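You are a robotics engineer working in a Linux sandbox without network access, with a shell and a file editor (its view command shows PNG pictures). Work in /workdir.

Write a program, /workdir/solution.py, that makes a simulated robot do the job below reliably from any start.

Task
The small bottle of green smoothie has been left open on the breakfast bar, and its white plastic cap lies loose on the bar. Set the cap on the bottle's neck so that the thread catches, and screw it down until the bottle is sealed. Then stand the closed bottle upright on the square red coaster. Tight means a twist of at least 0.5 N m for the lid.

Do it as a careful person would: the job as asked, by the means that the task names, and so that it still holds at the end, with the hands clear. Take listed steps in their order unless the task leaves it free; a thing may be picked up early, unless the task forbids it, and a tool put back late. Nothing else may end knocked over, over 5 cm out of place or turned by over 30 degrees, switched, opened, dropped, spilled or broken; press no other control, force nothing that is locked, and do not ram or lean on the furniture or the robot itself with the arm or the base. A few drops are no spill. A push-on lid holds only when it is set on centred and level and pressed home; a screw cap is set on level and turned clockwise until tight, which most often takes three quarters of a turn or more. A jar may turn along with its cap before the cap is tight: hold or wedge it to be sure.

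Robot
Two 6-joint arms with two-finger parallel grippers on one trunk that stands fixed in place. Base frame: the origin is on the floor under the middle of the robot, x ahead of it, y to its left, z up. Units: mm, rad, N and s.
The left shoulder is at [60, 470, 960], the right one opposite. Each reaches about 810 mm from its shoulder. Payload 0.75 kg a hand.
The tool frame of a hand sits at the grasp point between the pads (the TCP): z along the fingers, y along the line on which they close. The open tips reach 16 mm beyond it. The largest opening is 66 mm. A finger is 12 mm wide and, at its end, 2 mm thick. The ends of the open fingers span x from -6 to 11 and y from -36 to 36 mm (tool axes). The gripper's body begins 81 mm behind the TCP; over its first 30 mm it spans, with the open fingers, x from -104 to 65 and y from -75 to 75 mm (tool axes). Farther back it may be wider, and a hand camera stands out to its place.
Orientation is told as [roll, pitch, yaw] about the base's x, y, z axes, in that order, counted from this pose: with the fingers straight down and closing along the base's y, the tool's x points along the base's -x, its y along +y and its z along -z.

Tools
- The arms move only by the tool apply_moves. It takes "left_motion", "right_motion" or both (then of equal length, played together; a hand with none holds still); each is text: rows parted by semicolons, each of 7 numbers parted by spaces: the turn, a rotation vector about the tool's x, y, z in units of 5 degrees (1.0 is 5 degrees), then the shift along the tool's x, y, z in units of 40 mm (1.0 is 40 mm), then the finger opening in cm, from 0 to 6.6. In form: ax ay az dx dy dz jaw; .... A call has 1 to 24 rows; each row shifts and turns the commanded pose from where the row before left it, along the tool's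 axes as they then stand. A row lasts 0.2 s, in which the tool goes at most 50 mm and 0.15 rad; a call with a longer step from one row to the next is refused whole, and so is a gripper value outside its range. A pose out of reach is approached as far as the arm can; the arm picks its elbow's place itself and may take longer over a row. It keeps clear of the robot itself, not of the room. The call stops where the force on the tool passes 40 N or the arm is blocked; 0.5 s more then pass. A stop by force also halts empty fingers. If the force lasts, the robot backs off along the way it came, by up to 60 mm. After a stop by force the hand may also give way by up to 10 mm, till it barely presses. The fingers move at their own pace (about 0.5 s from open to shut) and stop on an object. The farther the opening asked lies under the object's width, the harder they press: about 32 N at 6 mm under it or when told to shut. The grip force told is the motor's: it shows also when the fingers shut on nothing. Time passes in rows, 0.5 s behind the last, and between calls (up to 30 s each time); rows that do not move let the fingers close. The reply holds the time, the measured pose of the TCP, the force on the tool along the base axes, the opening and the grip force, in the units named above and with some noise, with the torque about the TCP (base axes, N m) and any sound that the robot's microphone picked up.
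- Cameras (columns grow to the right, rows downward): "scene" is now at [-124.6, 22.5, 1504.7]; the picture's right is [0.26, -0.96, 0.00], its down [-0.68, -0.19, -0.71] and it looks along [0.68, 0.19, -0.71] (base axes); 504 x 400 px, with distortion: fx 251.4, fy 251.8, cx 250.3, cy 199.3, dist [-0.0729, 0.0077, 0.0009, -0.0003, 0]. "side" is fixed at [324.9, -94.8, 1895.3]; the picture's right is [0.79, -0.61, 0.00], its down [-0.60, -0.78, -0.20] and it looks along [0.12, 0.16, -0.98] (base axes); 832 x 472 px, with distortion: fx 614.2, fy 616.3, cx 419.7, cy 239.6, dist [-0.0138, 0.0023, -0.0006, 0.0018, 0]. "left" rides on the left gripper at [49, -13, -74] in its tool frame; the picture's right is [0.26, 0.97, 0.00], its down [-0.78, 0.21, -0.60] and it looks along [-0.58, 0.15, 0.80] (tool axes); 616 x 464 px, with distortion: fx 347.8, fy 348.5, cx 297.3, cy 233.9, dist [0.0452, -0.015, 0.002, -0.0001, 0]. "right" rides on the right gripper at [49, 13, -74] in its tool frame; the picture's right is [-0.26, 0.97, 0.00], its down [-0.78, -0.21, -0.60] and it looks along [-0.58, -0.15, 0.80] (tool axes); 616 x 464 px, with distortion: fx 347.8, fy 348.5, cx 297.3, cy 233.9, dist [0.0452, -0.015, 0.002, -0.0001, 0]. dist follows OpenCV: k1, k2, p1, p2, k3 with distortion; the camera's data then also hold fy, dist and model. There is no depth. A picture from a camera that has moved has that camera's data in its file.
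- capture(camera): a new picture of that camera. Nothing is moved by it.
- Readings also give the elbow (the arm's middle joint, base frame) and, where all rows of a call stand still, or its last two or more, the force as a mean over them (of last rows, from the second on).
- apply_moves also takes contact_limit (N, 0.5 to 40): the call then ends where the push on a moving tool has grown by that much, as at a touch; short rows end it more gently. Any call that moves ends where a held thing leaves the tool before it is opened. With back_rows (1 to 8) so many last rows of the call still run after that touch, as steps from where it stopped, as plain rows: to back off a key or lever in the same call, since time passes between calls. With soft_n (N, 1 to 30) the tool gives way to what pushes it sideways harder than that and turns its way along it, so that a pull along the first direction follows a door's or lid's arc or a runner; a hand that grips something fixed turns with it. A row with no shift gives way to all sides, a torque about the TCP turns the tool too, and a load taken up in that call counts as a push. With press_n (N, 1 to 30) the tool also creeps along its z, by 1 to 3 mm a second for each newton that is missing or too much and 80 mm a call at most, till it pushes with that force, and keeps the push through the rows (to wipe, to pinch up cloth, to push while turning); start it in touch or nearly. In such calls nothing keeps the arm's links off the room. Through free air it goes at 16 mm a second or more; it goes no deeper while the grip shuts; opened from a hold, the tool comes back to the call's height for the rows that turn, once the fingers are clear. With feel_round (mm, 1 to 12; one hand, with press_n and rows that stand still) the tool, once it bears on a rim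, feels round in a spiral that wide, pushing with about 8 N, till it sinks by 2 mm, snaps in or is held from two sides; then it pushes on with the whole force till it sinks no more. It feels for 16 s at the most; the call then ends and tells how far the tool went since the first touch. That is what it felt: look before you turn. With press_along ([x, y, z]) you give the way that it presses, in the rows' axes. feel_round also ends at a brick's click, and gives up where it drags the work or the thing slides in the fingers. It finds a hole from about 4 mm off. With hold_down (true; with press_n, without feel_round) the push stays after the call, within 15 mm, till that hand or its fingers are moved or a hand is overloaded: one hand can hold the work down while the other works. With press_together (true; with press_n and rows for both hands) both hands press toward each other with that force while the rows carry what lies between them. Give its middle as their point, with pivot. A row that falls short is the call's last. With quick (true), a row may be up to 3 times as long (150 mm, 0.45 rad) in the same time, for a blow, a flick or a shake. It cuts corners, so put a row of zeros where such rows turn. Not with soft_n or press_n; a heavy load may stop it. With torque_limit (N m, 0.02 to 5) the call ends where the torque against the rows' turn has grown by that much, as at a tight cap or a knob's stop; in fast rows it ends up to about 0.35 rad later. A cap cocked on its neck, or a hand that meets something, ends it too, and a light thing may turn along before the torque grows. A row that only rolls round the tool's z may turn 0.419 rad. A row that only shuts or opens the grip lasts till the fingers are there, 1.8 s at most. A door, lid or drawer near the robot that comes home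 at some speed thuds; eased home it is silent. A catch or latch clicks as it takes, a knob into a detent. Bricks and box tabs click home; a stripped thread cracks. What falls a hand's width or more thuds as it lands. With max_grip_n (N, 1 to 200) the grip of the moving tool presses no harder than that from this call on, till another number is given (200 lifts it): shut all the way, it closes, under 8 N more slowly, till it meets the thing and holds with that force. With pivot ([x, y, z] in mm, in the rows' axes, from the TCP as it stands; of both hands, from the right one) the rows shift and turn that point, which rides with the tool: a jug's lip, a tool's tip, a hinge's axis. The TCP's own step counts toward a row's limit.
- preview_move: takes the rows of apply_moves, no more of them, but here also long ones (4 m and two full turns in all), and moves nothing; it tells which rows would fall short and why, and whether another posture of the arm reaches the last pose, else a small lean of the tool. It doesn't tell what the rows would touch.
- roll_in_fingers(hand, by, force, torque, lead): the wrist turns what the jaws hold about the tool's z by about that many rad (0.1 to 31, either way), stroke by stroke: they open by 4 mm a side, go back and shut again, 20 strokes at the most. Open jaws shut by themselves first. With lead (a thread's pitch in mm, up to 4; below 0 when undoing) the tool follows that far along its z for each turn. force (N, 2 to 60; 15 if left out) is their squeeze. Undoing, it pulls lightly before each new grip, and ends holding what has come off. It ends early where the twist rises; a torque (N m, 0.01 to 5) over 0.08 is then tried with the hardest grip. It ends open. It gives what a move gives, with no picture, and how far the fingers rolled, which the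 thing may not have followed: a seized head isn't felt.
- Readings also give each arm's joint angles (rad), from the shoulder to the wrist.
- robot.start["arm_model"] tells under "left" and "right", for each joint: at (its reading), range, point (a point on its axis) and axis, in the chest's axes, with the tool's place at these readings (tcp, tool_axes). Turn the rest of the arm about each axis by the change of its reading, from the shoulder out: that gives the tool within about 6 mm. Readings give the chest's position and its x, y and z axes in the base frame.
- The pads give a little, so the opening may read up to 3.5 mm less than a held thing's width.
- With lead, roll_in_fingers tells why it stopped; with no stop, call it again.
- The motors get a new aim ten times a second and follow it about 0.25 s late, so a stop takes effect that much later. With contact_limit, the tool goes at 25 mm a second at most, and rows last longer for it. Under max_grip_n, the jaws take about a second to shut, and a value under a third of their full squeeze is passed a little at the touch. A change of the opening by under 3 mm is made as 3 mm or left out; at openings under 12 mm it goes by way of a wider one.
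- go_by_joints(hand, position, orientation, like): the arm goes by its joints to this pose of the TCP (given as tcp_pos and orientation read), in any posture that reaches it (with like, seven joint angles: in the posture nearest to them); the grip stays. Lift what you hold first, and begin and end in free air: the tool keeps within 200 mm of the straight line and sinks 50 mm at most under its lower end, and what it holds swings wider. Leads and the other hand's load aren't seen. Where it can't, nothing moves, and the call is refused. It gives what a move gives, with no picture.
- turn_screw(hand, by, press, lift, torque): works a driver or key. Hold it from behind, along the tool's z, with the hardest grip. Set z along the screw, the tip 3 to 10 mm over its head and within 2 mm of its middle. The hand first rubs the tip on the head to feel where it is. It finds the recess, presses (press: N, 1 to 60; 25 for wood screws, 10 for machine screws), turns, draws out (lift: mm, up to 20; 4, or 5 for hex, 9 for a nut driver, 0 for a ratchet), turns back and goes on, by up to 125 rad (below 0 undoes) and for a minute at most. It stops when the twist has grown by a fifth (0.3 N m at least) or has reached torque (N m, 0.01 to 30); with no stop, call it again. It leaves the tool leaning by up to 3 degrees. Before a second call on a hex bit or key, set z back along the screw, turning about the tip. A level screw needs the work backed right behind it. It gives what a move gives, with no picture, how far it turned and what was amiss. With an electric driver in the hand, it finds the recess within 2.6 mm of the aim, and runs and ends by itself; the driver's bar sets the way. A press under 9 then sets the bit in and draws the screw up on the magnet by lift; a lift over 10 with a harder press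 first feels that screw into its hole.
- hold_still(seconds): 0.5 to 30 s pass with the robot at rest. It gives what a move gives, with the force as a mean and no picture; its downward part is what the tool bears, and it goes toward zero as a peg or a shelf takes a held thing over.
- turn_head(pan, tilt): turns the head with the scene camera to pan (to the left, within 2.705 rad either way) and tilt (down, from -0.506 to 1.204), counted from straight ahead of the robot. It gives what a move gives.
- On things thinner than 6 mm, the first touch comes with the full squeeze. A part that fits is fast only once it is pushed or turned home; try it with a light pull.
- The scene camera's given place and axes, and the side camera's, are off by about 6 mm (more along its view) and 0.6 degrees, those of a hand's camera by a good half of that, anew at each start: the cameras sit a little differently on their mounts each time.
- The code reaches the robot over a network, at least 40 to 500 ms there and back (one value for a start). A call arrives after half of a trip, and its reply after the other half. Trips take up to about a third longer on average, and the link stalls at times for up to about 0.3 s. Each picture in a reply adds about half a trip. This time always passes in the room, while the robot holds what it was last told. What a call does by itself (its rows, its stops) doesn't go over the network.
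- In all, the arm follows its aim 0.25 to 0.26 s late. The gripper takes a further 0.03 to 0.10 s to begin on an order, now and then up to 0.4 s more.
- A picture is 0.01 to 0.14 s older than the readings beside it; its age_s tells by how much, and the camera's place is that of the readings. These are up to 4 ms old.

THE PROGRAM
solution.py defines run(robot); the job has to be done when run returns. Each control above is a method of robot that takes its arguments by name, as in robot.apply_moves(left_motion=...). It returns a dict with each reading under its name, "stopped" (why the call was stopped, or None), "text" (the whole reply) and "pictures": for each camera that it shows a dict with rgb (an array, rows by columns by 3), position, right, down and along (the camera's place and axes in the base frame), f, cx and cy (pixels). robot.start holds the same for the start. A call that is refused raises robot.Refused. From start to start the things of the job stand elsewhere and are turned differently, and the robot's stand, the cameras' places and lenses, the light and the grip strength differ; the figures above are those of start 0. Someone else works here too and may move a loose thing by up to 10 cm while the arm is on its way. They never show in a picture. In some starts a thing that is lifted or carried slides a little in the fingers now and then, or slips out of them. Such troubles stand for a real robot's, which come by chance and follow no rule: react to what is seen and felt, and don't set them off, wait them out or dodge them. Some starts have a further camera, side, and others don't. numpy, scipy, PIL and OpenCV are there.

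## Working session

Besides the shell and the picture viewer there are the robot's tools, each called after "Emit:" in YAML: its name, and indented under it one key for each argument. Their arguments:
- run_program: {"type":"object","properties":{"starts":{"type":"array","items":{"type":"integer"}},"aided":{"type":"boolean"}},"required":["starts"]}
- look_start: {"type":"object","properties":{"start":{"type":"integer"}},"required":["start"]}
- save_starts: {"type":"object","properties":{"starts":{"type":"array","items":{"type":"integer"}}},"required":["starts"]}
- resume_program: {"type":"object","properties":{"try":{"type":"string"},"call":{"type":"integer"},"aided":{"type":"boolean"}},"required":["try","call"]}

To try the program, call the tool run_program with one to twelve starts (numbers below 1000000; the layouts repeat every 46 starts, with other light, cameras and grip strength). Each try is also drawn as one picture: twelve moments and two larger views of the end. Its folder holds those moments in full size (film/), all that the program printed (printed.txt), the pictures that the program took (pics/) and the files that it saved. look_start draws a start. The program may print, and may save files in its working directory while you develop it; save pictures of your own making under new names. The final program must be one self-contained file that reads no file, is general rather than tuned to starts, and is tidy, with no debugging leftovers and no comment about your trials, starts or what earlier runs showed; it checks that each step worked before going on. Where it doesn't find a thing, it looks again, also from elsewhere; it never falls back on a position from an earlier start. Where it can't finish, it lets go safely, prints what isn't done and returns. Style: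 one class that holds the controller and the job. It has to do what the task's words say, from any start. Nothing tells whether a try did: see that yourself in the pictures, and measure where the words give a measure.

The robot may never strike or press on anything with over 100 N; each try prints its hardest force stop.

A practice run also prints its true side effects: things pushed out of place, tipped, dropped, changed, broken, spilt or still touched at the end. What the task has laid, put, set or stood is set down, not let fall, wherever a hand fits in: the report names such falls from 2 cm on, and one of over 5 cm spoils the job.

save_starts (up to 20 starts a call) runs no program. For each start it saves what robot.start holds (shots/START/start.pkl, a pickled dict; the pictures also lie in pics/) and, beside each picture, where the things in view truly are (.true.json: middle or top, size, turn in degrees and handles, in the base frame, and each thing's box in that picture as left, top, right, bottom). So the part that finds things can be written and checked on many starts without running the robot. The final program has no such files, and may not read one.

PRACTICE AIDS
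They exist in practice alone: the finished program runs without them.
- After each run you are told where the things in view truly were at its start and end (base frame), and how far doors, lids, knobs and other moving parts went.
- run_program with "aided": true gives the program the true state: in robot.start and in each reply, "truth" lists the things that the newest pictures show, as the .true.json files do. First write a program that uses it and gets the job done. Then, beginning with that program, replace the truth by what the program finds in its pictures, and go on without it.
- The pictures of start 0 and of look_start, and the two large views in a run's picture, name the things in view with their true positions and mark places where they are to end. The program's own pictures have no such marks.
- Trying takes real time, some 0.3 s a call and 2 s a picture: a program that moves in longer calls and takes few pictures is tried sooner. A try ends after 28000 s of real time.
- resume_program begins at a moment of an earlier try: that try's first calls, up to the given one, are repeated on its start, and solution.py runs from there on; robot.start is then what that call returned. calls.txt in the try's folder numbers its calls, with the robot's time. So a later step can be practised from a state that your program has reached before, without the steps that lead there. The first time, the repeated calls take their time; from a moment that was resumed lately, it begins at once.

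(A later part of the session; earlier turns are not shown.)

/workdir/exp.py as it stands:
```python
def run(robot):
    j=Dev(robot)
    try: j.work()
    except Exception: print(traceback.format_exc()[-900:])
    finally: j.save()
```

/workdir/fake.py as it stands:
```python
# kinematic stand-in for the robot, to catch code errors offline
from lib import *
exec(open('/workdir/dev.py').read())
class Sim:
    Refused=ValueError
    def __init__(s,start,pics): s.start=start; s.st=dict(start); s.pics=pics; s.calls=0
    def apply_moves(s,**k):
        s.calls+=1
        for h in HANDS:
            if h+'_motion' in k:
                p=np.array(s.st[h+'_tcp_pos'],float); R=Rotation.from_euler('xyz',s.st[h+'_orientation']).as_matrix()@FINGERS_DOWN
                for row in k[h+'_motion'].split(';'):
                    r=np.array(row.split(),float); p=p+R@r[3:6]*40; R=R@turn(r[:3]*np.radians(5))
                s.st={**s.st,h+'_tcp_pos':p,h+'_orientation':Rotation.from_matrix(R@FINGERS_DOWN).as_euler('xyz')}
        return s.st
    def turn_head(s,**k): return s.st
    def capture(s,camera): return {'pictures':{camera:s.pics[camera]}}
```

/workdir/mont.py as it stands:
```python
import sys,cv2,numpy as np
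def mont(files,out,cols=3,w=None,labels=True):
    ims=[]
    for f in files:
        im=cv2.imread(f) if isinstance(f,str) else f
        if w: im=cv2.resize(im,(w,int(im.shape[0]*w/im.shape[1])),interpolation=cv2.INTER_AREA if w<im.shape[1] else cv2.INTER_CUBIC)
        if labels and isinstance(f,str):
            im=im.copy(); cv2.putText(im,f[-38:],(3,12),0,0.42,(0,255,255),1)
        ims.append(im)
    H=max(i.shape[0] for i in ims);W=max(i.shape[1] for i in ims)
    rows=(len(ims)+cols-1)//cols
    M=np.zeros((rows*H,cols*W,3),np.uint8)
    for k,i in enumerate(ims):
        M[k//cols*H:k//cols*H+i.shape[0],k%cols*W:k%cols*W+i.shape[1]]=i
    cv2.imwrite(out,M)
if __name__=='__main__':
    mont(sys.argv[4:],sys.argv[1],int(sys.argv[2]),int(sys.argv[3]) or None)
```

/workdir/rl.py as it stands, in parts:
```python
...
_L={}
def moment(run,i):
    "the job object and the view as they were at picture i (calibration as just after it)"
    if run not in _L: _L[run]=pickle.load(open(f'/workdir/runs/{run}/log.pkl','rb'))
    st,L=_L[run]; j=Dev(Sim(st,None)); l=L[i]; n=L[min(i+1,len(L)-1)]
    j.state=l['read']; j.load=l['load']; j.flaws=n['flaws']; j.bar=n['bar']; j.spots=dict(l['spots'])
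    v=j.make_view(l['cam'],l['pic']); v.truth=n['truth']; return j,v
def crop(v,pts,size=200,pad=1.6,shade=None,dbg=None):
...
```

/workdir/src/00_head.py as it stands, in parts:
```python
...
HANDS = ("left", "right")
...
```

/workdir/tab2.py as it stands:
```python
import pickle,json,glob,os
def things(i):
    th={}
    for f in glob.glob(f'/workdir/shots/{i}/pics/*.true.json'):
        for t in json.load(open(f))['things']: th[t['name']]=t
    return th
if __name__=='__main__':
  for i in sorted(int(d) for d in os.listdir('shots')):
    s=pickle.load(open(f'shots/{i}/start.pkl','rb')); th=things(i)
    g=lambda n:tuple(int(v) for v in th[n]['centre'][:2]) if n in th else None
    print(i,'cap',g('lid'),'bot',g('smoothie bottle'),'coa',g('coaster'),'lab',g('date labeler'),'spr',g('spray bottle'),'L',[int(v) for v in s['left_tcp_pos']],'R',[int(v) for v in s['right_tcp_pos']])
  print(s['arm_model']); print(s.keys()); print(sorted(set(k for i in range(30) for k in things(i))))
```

```bash
cd /workdir; cat > tr.py <<'EOF'
import pickle,sys
def tr(run,a,b,names=('lid','smoothie bottle')):
    C=pickle.load(open(f'/workdir/runs/{run}/calls.pkl','rb'))
    for n,k,ar,o in C:
        if a<=n<=b:
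            t=o.get('truth') or []
            h='left' if 'left_motion' in ar else 'right'
            print(n,k[:5],h[0],'|',' '.join('%s %s y%d t%s'%(x['name'][:3],x['centre'],x.get('yaw',0),x.get('tilt')) for x in t if x['name'] in names),'|',o.get(h+'_tcp_pos'),o.get(h+'_contact_force'),o.get(h+'_opening'),(o.get('stopped') or '')[:60], [l for l in o.get('text','').split('\n') if 'sound' in l.lower() or 'heard' in l.lower()] or '')
if __name__=='__main__': tr(sys.argv[1],int(sys.argv[2]),int(sys.argv[3]))
EOF
python3 tr.py 018_start1 76 101; python3 tr.py 018_start2 89 101; python3 tr.py 018_start4 95 109
```

```text
76 apply l | smo [311.0, 127.0, 989.0] y112 t0 lid [430.0, 160.0, 922.0] y-180 t0 | [429.1, 161.8, 942.5] [2.2, -1.9, 6.4] 66.0  
77 apply l | smo [311.0, 127.0, 989.0] y112 t0 lid [430.0, 160.0, 922.0] y-180 t0 | [430.2, 161.1, 933.4] [1.2, -1.2, 5.9] 66.0  
78 apply l | smo [311.0, 127.0, 989.0] y112 t0 lid [431.0, 160.0, 923.0] y180 t0 | [430.6, 161.4, 931.5] [-1.1, 1.0, 3.4] 39.6  
79 apply l | smo [311.0, 127.0, 989.0] y112 t0 lid [431.0, 160.0, 923.0] y180 t0 | [430.7, 161.4, 931.5] [-2.3, 0.5, 4.4] 39.6  
80 apply l | smo [311.0, 127.0, 989.0] y112 t0 lid [430.0, 160.0, 936.0] y-180 t0 | [430.6, 161.2, 944.4] [-0.1, -2.0, -9.2] 39.6  
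81 apply l | smo [311.0, 127.0, 989.0] y112 t0 lid [430.0, 162.0, 950.0] y180 t0 | [429.8, 163.6, 958.3] [1.7, -1.3, -9.2] 39.6  
82 apply l | smo [311.0, 127.0, 989.0] y112 t0 lid [428.0, 163.0, 967.0] y-180 t0 | [428.5, 164.7, 976.0] [0.5, -1.9, -8.0] 39.6  
83 apply l | smo [311.0, 127.0, 989.0] y112 t0 lid [308.0, 129.0, 1103.0] y-130 t5 | [308.2, 129.8, 1115.7] [10.4, -13.3, 8.4] 39.6  
84 apply l | smo [311.0, 127.0, 989.0] y112 t0 lid [311.0, 129.0, 1092.0] y-130 t5 | [310.5, 129.6, 1104.9] [-0.9, -1.4, 7.2] 39.6  
85 captu r | smo [311.0, 127.0, 989.0] y112 t0 lid [311.0, 129.0, 1092.0] y-130 t5 | None None None  
86 apply l | smo [311.0, 127.0, 989.0] y112 t0 lid [309.0, 130.0, 1082.0] y-130 t5 | [308.9, 130.8, 1094.8] [9.3, -14.7, 8.1] 39.6  
87 captu r | smo [311.0, 127.0, 989.0] y112 t0 lid [309.0, 130.0, 1082.0] y-130 t5 | None None None  
88 apply l | smo [311.0, 127.0, 989.0] y112 t0 lid [309.0, 131.0, 1079.0] y-130 t5 | [308.8, 131.5, 1091.2] [10.7, -13.1, 7.8] 39.6  
89 apply l | smo [311.0, 127.0, 989.0] y112 t0 lid [309.0, 131.0, 1078.0] y-130 t5 | [309.0, 131.7, 1091.0] [0.4, 1.8, 3.2] 39.6  
90 apply l | smo [311.0, 127.0, 989.0] y112 t0 lid [309.0, 130.0, 1077.0] y-130 t5 | [308.7, 130.8, 1089.8] [0.1, 0.7, 6.4] 39.6  
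91 apply l | smo [311.0, 127.0, 989.0] y112 t0 lid [308.0, 131.0, 1074.0] y-130 t5 | [308.0, 131.5, 1086.9] [8.9, -15.3, 7.8] 39.6  
92 apply l | smo [312.0, 126.0, 989.0] y112 t1 lid [311.0, 129.0, 1072.0] y-130 t4 | [311.5, 130.5, 1084.4] [2.1, -5.2, 11.8] 39.6  
93 apply l | smo [312.0, 126.0, 989.0] y112 t1 lid [310.0, 129.0, 1070.0] y-130 t2 | [310.2, 130.2, 1082.5] [4.8, -3.4, 17.1] 39.6  
94 apply l | smo [312.0, 125.0, 990.0] y113 t2 lid [309.0, 127.0, 1066.0] y-133 t25 | [308.2, 129.9, 1076.6] [3.3, -1.8, 14.1] 39.6  
95 apply l | smo [311.0, 127.0, 989.0] y113 t0 lid [309.0, 130.0, 1064.0] y-132 t25 | [308.5, 130.4, 1069.6] [0.7, 2.2, 3.0] 65.5  
96 apply l | smo [311.0, 127.0, 989.0] y113 t0 lid [309.0, 130.0, 1064.0] y-132 t25 | [306.6, 132.1, 1079.6] [-0.1, 2.7, -7.6] 65.5  
97 apply l | smo [311.0, 127.0, 989.0] y113 t0 lid [309.0, 130.0, 1064.0] y-132 t25 | [308.4, 130.1, 1091.5] [-1.7, 0.9, -8.5] 65.5  
98 apply l | smo [311.0, 127.0, 989.0] y113 t0 lid [309.0, 130.0, 1064.0] y-132 t25 | [308.7, 131.4, 1106.0] [-2.4, 1.4, -8.0] 65.5  
99 apply l | smo [311.0, 127.0, 989.0] y113 t0 lid [309.0, 130.0, 1064.0] y-132 t25 | [309.7, 129.5, 1112.5] [-7.2, 11.4, -9.7] 65.5  
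100 apply l | smo [311.0, 127.0, 989.0] y113 t0 lid [309.0, 130.0, 1064.0] y-132 t25 | [293.9, 164.1, 1125.1] [9.0, -11.9, 5.6] 65.5  
101 captu r | smo [311.0, 127.0, 989.0] y113 t0 lid [309.0, 130.0, 1064.0] y-132 t25 | None None None  
89 captu r | smo [312.0, 120.0, 989.0] y-158 t0 lid [310.0, 120.0, 1084.0] y-173 t0 | None None None  
90 apply l | smo [312.0, 120.0, 989.0] y-158 t0 lid [311.0, 121.0, 1080.0] y-172 t0 | [311.5, 123.1, 1090.2] [9.5, -14.8, 8.8] 39.8  
91 apply l | smo [312.0, 120.0, 989.0] y-158 t0 lid [310.0, 120.0, 1079.0] y-173 t0 | [310.6, 122.4, 1089.1] [9.9, -16.3, 9.0] 39.8  
92 apply l | smo [312.0, 120.0, 989.0] y-158 t0 lid [311.0, 121.0, 1074.0] y-172 t0 | [311.0, 122.9, 1084.6] [10.8, -14.5, 7.6] 39.8  
93 apply l | smo [312.0, 120.0, 989.0] y-158 t0 lid [310.0, 120.0, 1073.0] y-173 t0 | [310.7, 122.2, 1083.1] [8.1, -11.3, 7.2] 39.8  
94 apply l | smo [312.0, 120.0, 989.0] y-158 t0 lid [311.0, 120.0, 1070.0] y-173 t1 | [311.8, 122.3, 1080.5] [7.9, -12.8, 12.0] 39.8  
95 apply l | smo [313.0, 120.0, 989.0] y-158 t1 lid [312.0, 120.0, 1070.0] y-173 t2 | [312.0, 122.6, 1079.5] [2.5, -4.1, 20.1] 39.8  
96 apply l | smo [312.0, 120.0, 989.0] y-158 t0 lid [312.0, 120.0, 1062.0] y-173 t0 | [311.6, 122.3, 1079.7] [-0.7, 1.6, -2.1] 65.8  
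97 apply l | smo [312.0, 120.0, 989.0] y-158 t0 lid [312.0, 120.0, 1062.0] y-173 t0 | [311.3, 123.4, 1079.9] [-9.8, 12.3, -10.1] 65.8  
98 apply l | smo [312.0, 120.0, 989.0] y-158 t0 lid [312.0, 120.0, 1062.0] y-173 t0 | [313.1, 121.7, 1103.9] [-0.6, 2.0, -8.9] 65.8  
99 apply l | smo [312.0, 120.0, 989.0] y-158 t0 lid [312.0, 120.0, 1062.0] y-173 t0 | [311.7, 122.1, 1113.1] [-8.5, 14.4, -12.7] 65.8  
100 apply l | smo [312.0, 120.0, 989.0] y-158 t0 lid [312.0, 120.0, 1062.0] y-173 t0 | [294.2, 147.4, 1118.6] [9.4, -13.6, 9.0] 65.8  
101 captu r | smo [312.0, 120.0, 989.0] y-158 t0 lid [312.0, 120.0, 1062.0] y-173 t0 | None None None  
95 captu r | smo [361.0, 170.0, 989.0] y-33 t0 lid [360.0, 172.0, 1083.0] y-171 t2 | None None None  
96 apply l | smo [361.0, 170.0, 989.0] y-33 t0 lid [360.0, 171.0, 1078.0] y-171 t2 | [362.7, 175.6, 1083.5] [12.5, -11.6, 7.3] 39.2  
97 apply l | smo [361.0, 170.0, 989.0] y-33 t0 lid [359.0, 171.0, 1076.0] y-171 t2 | [362.2, 175.6, 1082.0] [1.9, 0.6, 5.0] 39.2  
98 apply l | smo [361.0, 170.0, 989.0] y-33 t0 lid [358.0, 170.0, 1073.0] y-171 t2 | [361.4, 174.4, 1078.8] [1.0, -0.8, 6.1] 39.2  
99 apply l | smo [361.0, 170.0, 989.0] y-33 t1 lid [359.0, 172.0, 1071.0] y-171 t2 | [361.9, 175.9, 1076.8] [10.4, -12.7, 8.4] 39.2  
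100 apply l | smo [362.0, 169.0, 989.0] y-33 t1 lid [360.0, 170.0, 1070.0] y-172 t1 | [363.7, 174.7, 1075.5] [5.0, -6.1, 18.9] 39.2  
101 apply l | smo [361.0, 170.0, 989.0] y-33 t1 lid [359.0, 171.0, 1068.0] y-171 t8 | [362.9, 176.0, 1072.7] [0.1, 0.9, 14.9] 39.2  
102 apply l | smo [361.0, 170.0, 989.0] y-33 t0 lid [361.0, 170.0, 1062.0] y-170 t0 | [362.1, 176.7, 1061.2] [0.7, 0.2, 4.6] 66.0  
103 apply l | smo [361.0, 170.0, 989.0] y-33 t0 lid [361.0, 170.0, 1062.0] y-170 t0 | [361.1, 177.5, 1070.1] [-5.9, 5.8, -8.1] 66.0  
104 apply l | smo [361.0, 170.0, 989.0] y-33 t0 lid [361.0, 170.0, 1062.0] y-170 t0 | [361.3, 175.9, 1083.9] [-2.2, 4.0, -6.4] 66.0  
105 apply l | smo [361.0, 170.0, 989.0] y-33 t0 lid [361.0, 170.0, 1062.0] y-170 t0 | [361.7, 175.3, 1097.1] [-4.7, 5.7, -9.0] 66.0  
106 apply l | smo [361.0, 170.0, 989.0] y-33 t0 lid [361.0, 170.0, 1062.0] y-170 t0 | [364.8, 173.7, 1102.5] [-11.8, 11.2, -10.8] 66.0  
107 apply l | smo [361.0, 170.0, 989.0] y-33 t0 lid [361.0, 170.0, 1062.0] y-170 t0 | [363.2, 174.5, 1106.9] [1.0, -0.3, -8.0] 66.0  
108 apply l | smo [361.0, 170.0, 989.0] y-33 t0 lid [361.0, 170.0, 1062.0] y-170 t0 | [332.6, 205.2, 1108.2] [10.5, -10.5, 9.1] 66.0  
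109 captu r | smo [361.0, 170.0, 989.0] y-33 t0 lid [361.0, 170.0, 1062.0] y-170 t0 | None None None  
```

```bash
cd /workdir; cat > t14.py <<'EOF'
from rl import *
import os
def aims(runs):
    for run in runs:
        if run not in _L: moment(run,0)
        for i,l in enumerate(_L[run][1]):
            if l['cam'] in HANDS and l['load'][l['cam']]=='cap': yield run,i
from rl import _L
if __name__=='__main__':
    ims=[]
    for run,i in (('018_start1',17),('018_start2',17),('018_start4',18),('018_start5',17),('018_start3',13),('018_start6',16)):
        j,v=moment(run,i); v.hidden[:]=False; ims.append(crop(v,None,616)[76:540])
    mont(ims,'tmp/m.png',3)
EOF
python3 t14.py
```

```text
(no output)
```

View /workdir/tmp/m.png

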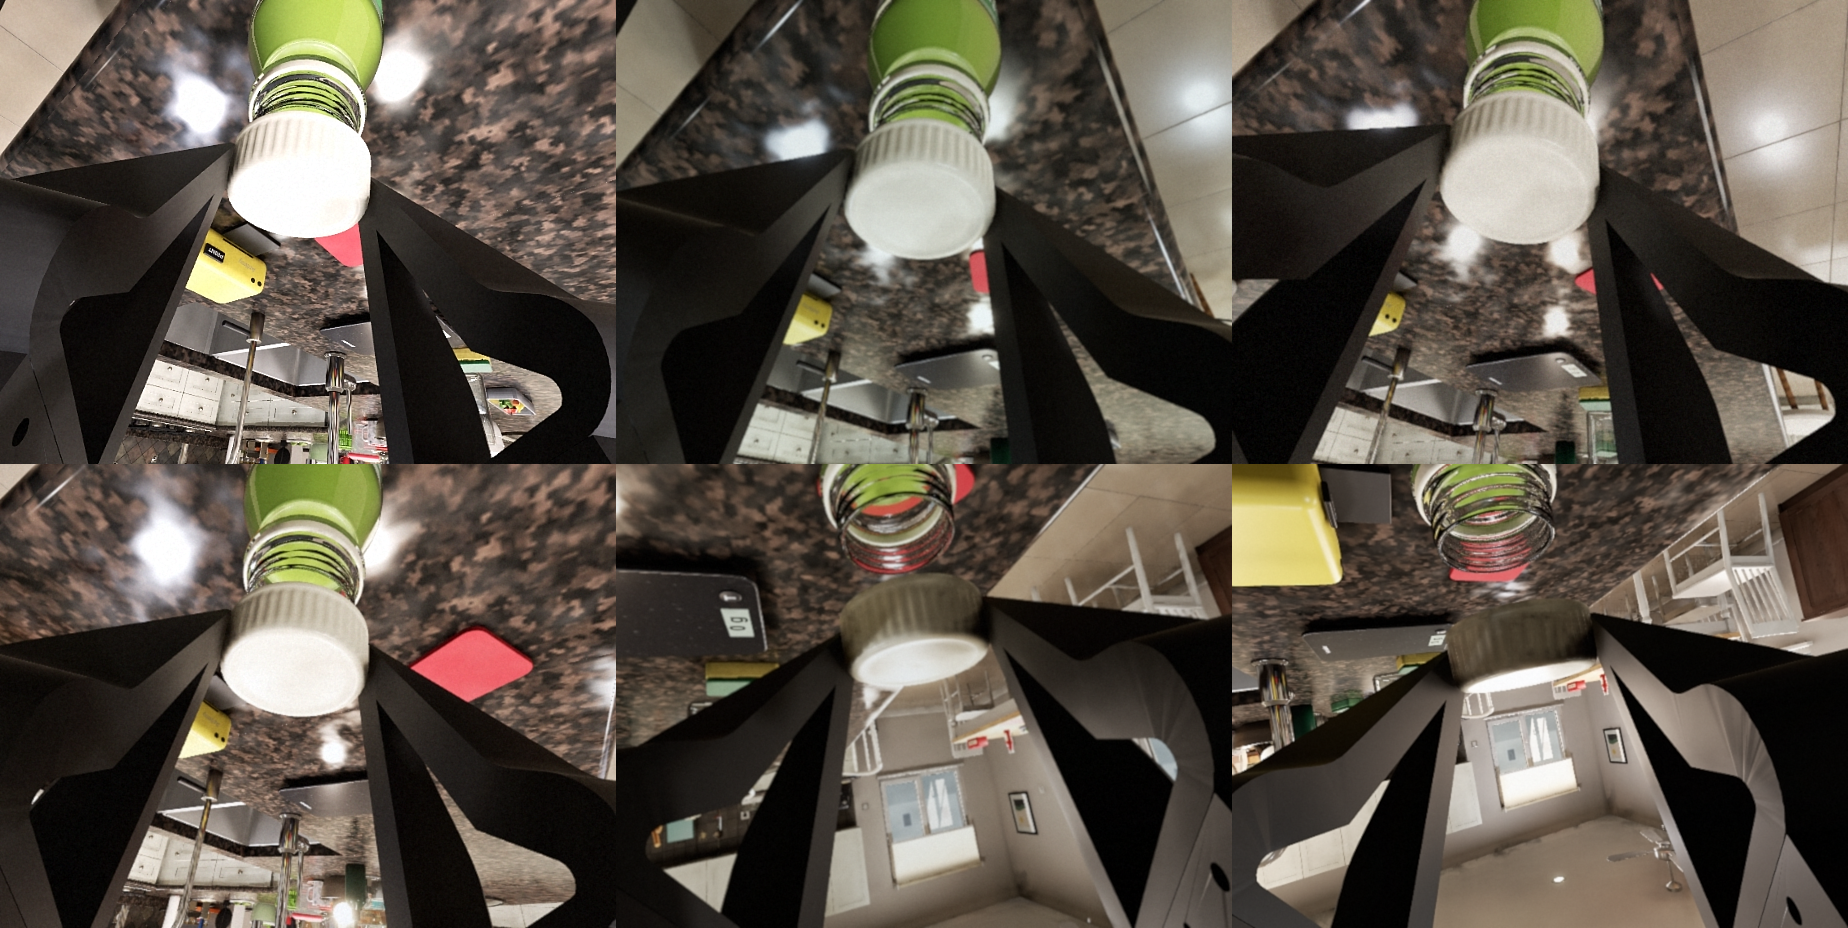

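```bash
cd /workdir; wc -l src/*.py dev.py exp.py rl.py tr.py t14.py; cat src/00_head.py src/10_arm.py
```

```text
  187 src/00_head.py
  161 src/10_arm.py
  151 src/20_calib.py
  144 src/30_see.py
  261 src/40_plan.py
  328 src/50_job.py
   53 dev.py
    5 exp.py
   30 rl.py
    9 tr.py
   13 t14.py
 1342 total
"""Screws the cap onto the smoothie bottle and stands the bottle on the coaster.

The hands calibrate themselves on the pattern of the bar's top. The bottle is brought to a
spot that both hands reach well and the cap is set on. One hand then holds the bottle from
the side while the other turns the cap tight from above.

Lengths are in mm and angles in rad. A frame is a pair of a place and axes; most functions
take many frames at once, too. The fingers point along the heading, lean is 0 with the
fingers straight down, and roll turns the hand about them.
"""
from collections import namedtuple
from types import SimpleNamespace

import cv2
import numpy as np
from scipy import ndimage
from scipy.optimize import least_squares
from scipy.sparse.csgraph import dijkstra
from scipy.spatial.distance import cdist
from scipy.spatial.transform import Rotation

HANDS = ("left", "right")
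OTHER = {"left": "right", "right": "left"}
UP = np.array([0.0, 0.0, 1.0])
FINGERS_DOWN = np.diag([-1.0, 1.0, -1.0])
OPEN = 6.6
CAMERA_PLACE = np.array([49.0, 0.0, -74.0])

# How far each joint trails its command, and how far it hangs below it.
FRICTION = np.radians([0.13, 0.95, 0.42, 0.05, 0.17, 0.15])
SAG = np.radians([0.0, -0.9, -0.1, 0.0, 0.0, 0.0])

# Balls that cover a finger and the rest of a hand, as (x, y, z, radius) in the tool's axes.
FINGER_BALLS = np.array([(2, 2, 8, 9), (2, 5, -8, 12), (0, 8, -28, 16), (0, 16, -60, 25)], float)
HAND_BALLS = np.array([(0, -48, -96, 30), (0, 0, -96, 32), (0, 48, -96, 30), (44, 0, -86, 22),
                       (-48, 0, -104, 22), (-84, 0, -100, 26), (0, 0, -140, 36), (0, 0, -180, 36)], float)
ARM_RADIUS = 32.0

# Sizes of the things; the seat is the height of the cap's rim when it sits loose on the neck.
CAP_HEIGHT, CAP_RADIUS, TOP_RADIUS = 15.0, 20.5, 19.5
BOTTLE_HEIGHT, BOTTLE_RADIUS = 148.0, 28.0
COASTER_HEIGHT, COASTER_SIDE = 6.0, 90.0
CAP_SEAT = 139.5
BOTTLE_SHAPE = [(0.0, 31.0), (90.0, 31.0), (156.0, 23.0)]
BAR_HEIGHT, SLAB = 915.0, 30.0
BAR_MIDDLE = np.array([480.0, 0.0])
BULK = {"cap": (CAP_RADIUS, CAP_HEIGHT), "bottle": (BOTTLE_RADIUS, CAP_SEAT + CAP_HEIGHT)}

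# How the bottle is held from the side, and where the fingers pinch the cap (tool axes).
SIDE_LEAN, SIDE_HEIGHT, LIFT = np.radians(78), 68.0, 18.0
PINCH = np.array([1.0, 0.0, 10.0])
LOAD_BALLS = {None: np.zeros((0, 4)), "cap": np.array([[*PINCH, 22.0]]),
              "bottle": np.array([(-rise * np.sin(SIDE_LEAN), 0, -rise * np.cos(SIDE_LEAN), BOTTLE_RADIUS)
                                  for rise in (-75, -30, 15, 60)])}
HEADINGS = np.radians(np.arange(-180, 180, 7.5))
STROKE = np.radians(90)
TIGHT, TIGHT_ENOUGH = 0.76, 0.65

# The map of the bar: its cells and the height up to which things may stand on it.
CELL = 2.5
GRID = np.stack(np.meshgrid(np.arange(100, 1100, CELL), np.arange(-750, 650, CELL), indexing="ij"), -1)
TALLEST = 300.0
VOXEL = 10.0
RIM_POINTS = 120


def turn(vectors):
    vectors = np.asarray(vectors, float)
    return Rotation.from_rotvec(vectors.reshape(-1, 3)).as_matrix().reshape(*vectors.shape, 3)


def turn_of(matrices):
    return Rotation.from_matrix(matrices.reshape(-1, 3, 3)).as_rotvec().reshape(matrices.shape[:-1])


def length(vectors):
    return np.linalg.norm(vectors, axis=-1)


def unit(vectors):
    return vectors / np.maximum(length(vectors), 1e-9)[..., None]


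def dot(a, b):
    return np.sum(a * b, axis=-1)


def least(values, axis=0):
    """Nearly the minimum, but the other small values still count."""
    return -3 * np.logaddexp.reduce(np.asarray(values) / -3, axis=axis)


def at(spots, heights):
    """Points above spots of the floor plan."""
    spots = np.asarray(spots, float)
    return np.stack(np.broadcast_arrays(spots[..., 0], spots[..., 1], heights), -1)


def axes_of(heading, lean, roll=0.0):
    angles = np.stack(np.broadcast_arrays(heading, -lean, -roll), -1)
    matrices = Rotation.from_euler("ZYZ", angles.reshape(-1, 3)).as_matrix()
    return matrices.reshape(*angles.shape, 3) @ FINGERS_DOWN


def between(start, end, shares):
    """Frames on the straight way from one frame to another."""
    spin = turn_of(np.swapaxes(start[1], -1, -2) @ end[1])
    shares = np.asarray(shares)[:, None]
    return (start[0][..., None, :] + (end[0] - start[0])[..., None, :] * shares,
            start[1][..., None, :, :] @ turn(spin[..., None, :] * shares))


def steps(start, end, shift=25.0, spin=0.1):
    """The frames after `start` up to `end`, in steps of no more than this shift and spin."""
    count = int(max(length(end[0] - start[0]) / shift, length(turn_of(start[1].T @ end[1])) / spin)) + 1
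    return list(zip(*between(start, end, np.arange(1, count + 1) / count)))


def on_map(cells, spots):
    """The values of a map at these spots."""
    index = np.clip(np.round((spots[..., :2] - GRID[0, 0]) / CELL).astype(int), 0, np.array(cells.shape) - 1)
    return cells[index[..., 0], index[..., 1]]


def disc(radius):
    return cv2.getStructuringElement(cv2.MORPH_ELLIPSE, (2 * round(radius / CELL) + 1,) * 2)


def project(view, points):
    """The pixels at which a view shows these points."""
    local = (np.asarray(points, float) - view.place) @ view.axes
    depth = np.maximum(local[..., 2], 1e-3)
    x, y = local[..., 0] / depth, local[..., 1] / depth
    r2 = np.minimum(x * x + y * y, 2.5)
    k1, k2, p1, p2, k3 = view.dist
    gain = 1 + r2 * (k1 + r2 * (k2 + r2 * k3))
    u = x * gain + 2 * p1 * x * y + p2 * (r2 + 2 * x * x)
    v = y * gain + p1 * (r2 + 2 * y * y) + 2 * p2 * x * y
    return np.stack([u * view.lens[0, 0] + view.lens[0, 2], v * view.lens[1, 1] + view.lens[1, 2]], -1)


def rays(view, pixels):
    """The directions of these pixels in the camera's own axes."""
    flat = cv2.undistortPoints(np.asarray(pixels, float).reshape(-1, 1, 2), view.lens, view.dist)
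    return np.c_[flat.reshape(-1, 2), np.ones(len(flat))]


def sample(image, pixels):
    pixels = np.clip(pixels, -9, 9999).astype(np.float32)
    return cv2.remap(np.asarray(image, np.float32), pixels[..., 0], pixels[..., 1], cv2.INTER_LINEAR)


def silhouette(view, points):
    """The pixels that a convex body covers."""
    mask = np.zeros(view.rgb.shape[:2], np.uint8)
    pixels = np.clip(np.round(project(view, points)), -3000, 3000)
    return cv2.fillConvexPoly(mask, cv2.convexHull(pixels.astype(np.int32)), 1) > 0


def solid(shape, foot=0.0, axis=UP):
    """Points on a solid of revolution, given by pairs of height and radius, that stands on `foot`."""
    side = unit(np.cross([0.0, 1.0, 0.0], axis))
    angles = np.linspace(0, 2 * np.pi, 72, endpoint=False)[:, None]
    circle = np.cos(angles) * side + np.sin(angles) * np.cross(axis, side)
    return np.concatenate([foot + height * axis + radius * circle for height, radius in shape])


def square(height, half, corner):
    """Points on the rim of a level square with round corners."""
    angles = (np.arange(32) + 0.5) * np.pi / 16
    ways = np.c_[np.cos(angles), np.sin(angles)]
    return at((half - corner) * np.sign(ways) + corner * ways, height)


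# What shows of each thing: parts with a colour and an outline, of which some share has to lie within
# some mm of that colour's rim. Seen from above, the colour fills a band between two radii (evenly,
# by a weight) and is gone at a third, with at least some contrast.
Part = namedtuple("Part", "colour outline share within radii evenness contrast")
CAP_TOP = Part("white", solid([(CAP_HEIGHT, TOP_RADIUS)]), 0.6, 0.9, (0, 15, 23), 3.0, 0.42)
JUICE = Part("lime", solid([(84, 27.0), (92, 26.0), (102, 23.2), (110, 20.2), (117, 17.5)]),
             0.6, 2.2, (0, 20, 34), 0.0, 0.3)
RING = Part("white", solid([(130.5, 20.0), (134.5, 20.0)]), 0.5, 0.9, (17, 21, 25), 0.3, 0.07)
LOOKS = {"cap": [CAP_TOP], "open bottle": [JUICE, RING],
         "capped bottle": [JUICE, CAP_TOP._replace(outline=CAP_TOP.outline + (CAP_SEAT - 1) * UP, contrast=0.15)],
         "coaster": [Part("red", square(COASTER_HEIGHT, COASTER_SIDE / 2, 10.0), 0.45, 2.0, (30, 42, 64), 0.5, 0.5)]}


class CapJob:
    def __init__(self, robot):
        self.robot = robot
        self.state = robot.start
        self.random = np.random.default_rng(0)
        self.shoulder, self.links = {}, {}
        for hand in HANDS:
            model = robot.start["arm_model"][hand]
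            points = np.array([model["point"][1], model["point"][3], model["point"][5], model["tcp"]])
            self.shoulder[hand] = points[0] + robot.start["chest position"]
            self.links[hand] = length(np.diff(points, axis=0))
        self.command = {hand: self.reading(hand) for hand in HANDS}
        self.jaw = {hand: OPEN for hand in HANDS}
        self.sag = {hand: SAG.copy() for hand in HANDS}
        self.sense = {hand: np.zeros(6) for hand in HANDS}
        self.flaws = {hand: np.zeros(15) for hand in HANDS}
        self.bar = BAR_HEIGHT
        self.views, self.pairs = [], []
        self.scene_shift = np.zeros(3)
        self.spots = {}
        self.load = {hand: None for hand in HANDS}
        self.exits = {hand: None for hand in HANDS}
        self.holder, self.hold_height = None, SIDE_HEIGHT
        self.held_cap = None
        self.capped = self.sealed = self.served = False
        self.scene = self.clearance = self.bare = None

    # ---------------------------------------------------------------- the arms' geometry

    def reading(self, hand):
        angles = self.state[hand + "_orientation"]
        return (np.array(self.state[hand + "_tcp_pos"], float),
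                Rotation.from_euler("xyz", angles).as_matrix() @ FINGERS_DOWN)

    def posture(self, hand, place, axes):
        """The elbow-up posture that reaches a frame. Slack is what the arm lacks of being straight."""
        upper, fore, palm = self.links[hand]
        shoulder = self.shoulder[hand]
        fingers = axes[..., 2]
        wrist = place - palm * fingers
        span = length(wrist - shoulder)[..., None]
        along = unit(wrist - shoulder)
        hinge = unit(np.cross(UP, along))
        foot = np.minimum((span ** 2 + upper ** 2 - fore ** 2) / (2 * span), upper - 0.1)
        elbow = shoulder + foot * along + np.sqrt(upper ** 2 - foot ** 2) * np.cross(along, hinge)
        forearm = unit(wrist - elbow)
        knuckle = unit(np.cross(forearm, fingers))
        return SimpleNamespace(
            elbow=elbow, wrist=wrist, hinge=hinge, forearm=forearm, knuckle=knuckle,
            slack=upper + fore - span[..., 0],
            twist=np.arctan2(dot(np.cross(hinge, knuckle), forearm), dot(hinge, knuckle)),
            bend=np.arccos(np.clip(dot(forearm, fingers), -1, 1)),
            roll=np.arctan2(dot(np.cross(knuckle, axes[..., 1]), fingers), dot(knuckle, axes[..., 1])))

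    def bearing(self, hand, spots):
        """The heading from a shoulder to these spots."""
        way = np.asarray(spots)[..., :2] - self.shoulder[hand][:2]
        return np.arctan2(way[..., 1], way[..., 0])

    def joint_lines(self, hand, place, axes):
        """Each joint's axis and a point on it, from the shoulder out."""
        arm = self.posture(hand, place, axes)
        shoulder = self.shoulder[hand]
        return (np.array([UP, arm.hinge, arm.hinge, arm.forearm, arm.knuckle, axes[:, 2]]),
                np.array([shoulder, shoulder, arm.elbow, arm.wrist, arm.wrist, arm.wrist]))

    def joint_step(self, hand, start, end):
        """The joints' turns that take the tool from a frame to another near it."""
        ways, points = self.joint_lines(hand, *start)
        jacobian = np.c_[np.cross(ways, start[0] - points), ways].T
        return np.linalg.solve(jacobian, np.r_[end[0] - start[0], turn_of(end[1] @ start[1].T)])

    @staticmethod
    def displacement(turns, lines):
        """The spin and shift that the hand gets from these turns of the joints."""
        spin, shift = np.eye(3), np.zeros(3)
        for step, point in zip(turn(lines[0] * turns[:, None]), lines[1]):
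            shift += spin @ (point - step @ point)
            spin = spin @ step
        return spin, shift

    def distortion(self, flaws, lines):
        """The spin and shift that take a hand from where it is read to where it is."""
        spin, shift = self.displacement(flaws[:6], lines)
        return spin, shift + flaws[6:9]

    def tool(self, hand):
        """The true frame of a hand's tool."""
        place, axes = self.reading(hand)
        spin, shift = self.distortion(self.flaws[hand], self.joint_lines(hand, place, axes))
        return spin @ place + shift, spin @ axes

    def as_read(self, hand, place, axes):
        """What the readings tell when the tool truly has this frame."""
        read = place, axes
        for _ in range(6):
            spin, shift = self.distortion(self.flaws[hand], self.joint_lines(hand, *read))
            read = spin.T @ (place - shift), spin.T @ axes
        return read

    # ---------------------------------------------------------------- moving

    def play(self, hand, frames, still=2, **options):
        """Commands a series of frames as they are. A stop is a setback."""
        rows = []
        place, axes = self.command[hand]
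        for frame in frames:
            for next_place, next_axes in steps((place, axes), frame, 45.0, 0.14):
                rows.append([*turn_of(axes.T @ next_axes) / np.radians(5), *axes.T @ (next_place - place) / 40])
                place, axes = next_place, next_axes
        rows += [[0.0] * 6] * still
        for first in range(0, len(rows), 24):
            text = ";".join(" ".join(f"{value:.5f}" for value in [*row, self.jaw[hand]])
                            for row in rows[first:first + 24])
            self.state = self.robot.apply_moves(**{hand + "_motion": text}, **options)
            if self.state["stopped"]:
                self.command[hand] = self.reading(hand)
                raise RuntimeError(f"the {hand} hand was stopped: {self.state['stopped']}")
        self.command[hand] = place, axes

    def move(self, hand, frames, shift=25.0):
        """Takes the tool through true frames, with each joint's command led past its friction."""
        way = [self.tool(hand)]
        for frame in frames:
            way += steps(way[-1], frame, shift, shift / 250)
        before, led = self.reading(hand), []
        for frame in way[1:]:
            goal = self.as_read(hand, *frame)
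            step = self.joint_step(hand, before, goal)
            self.sense[hand] = np.where(np.abs(step) > 0.001, np.sign(step), self.sense[hand])
            spin, offset = self.displacement(self.sag[hand] + FRICTION * self.sense[hand],
                                             self.joint_lines(hand, *goal))
            led.append((spin @ goal[0] + offset, spin @ goal[1]))
            before = goal
        self.play(hand, led)
        lag = self.joint_step(hand, self.reading(hand), before)
        self.sag[hand] = np.clip(self.sag[hand] + 0.7 * lag, SAG - 0.04, SAG + 0.04)
        if length(self.reading(hand)[0] - before[0]) > 35:
            raise RuntimeError(f"the {hand} hand fell short")

    def settle(self, hand, frame, within=1.5, tries=6):
        """Brings the tool to a frame within so many mm. Tells whether it got there."""
        for _ in range(tries):
            self.move(hand, [frame], 10.0)
            place, axes = self.tool(hand)
            if length(frame[0] - place) < within and length(turn_of(frame[1] @ axes.T)) < 0.008 * within:
                return True
        return False

    def creep(self, hand, frame, stride=12.0, within=1.5):
        """Goes straight to a frame, in strides that each correct the one before."""
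        for stop in steps(self.tool(hand), frame, stride, 0.15)[:-1]:
            self.move(hand, [stop], 10.0)
        return self.settle(hand, frame, within)

    def grip(self, hand, opening, **options):
        """Sets the fingers and tells how wide they then are."""
        self.jaw[hand] = opening
        self.play(hand, [], still=4, **options)
        return self.state[hand + "_opening"]
```

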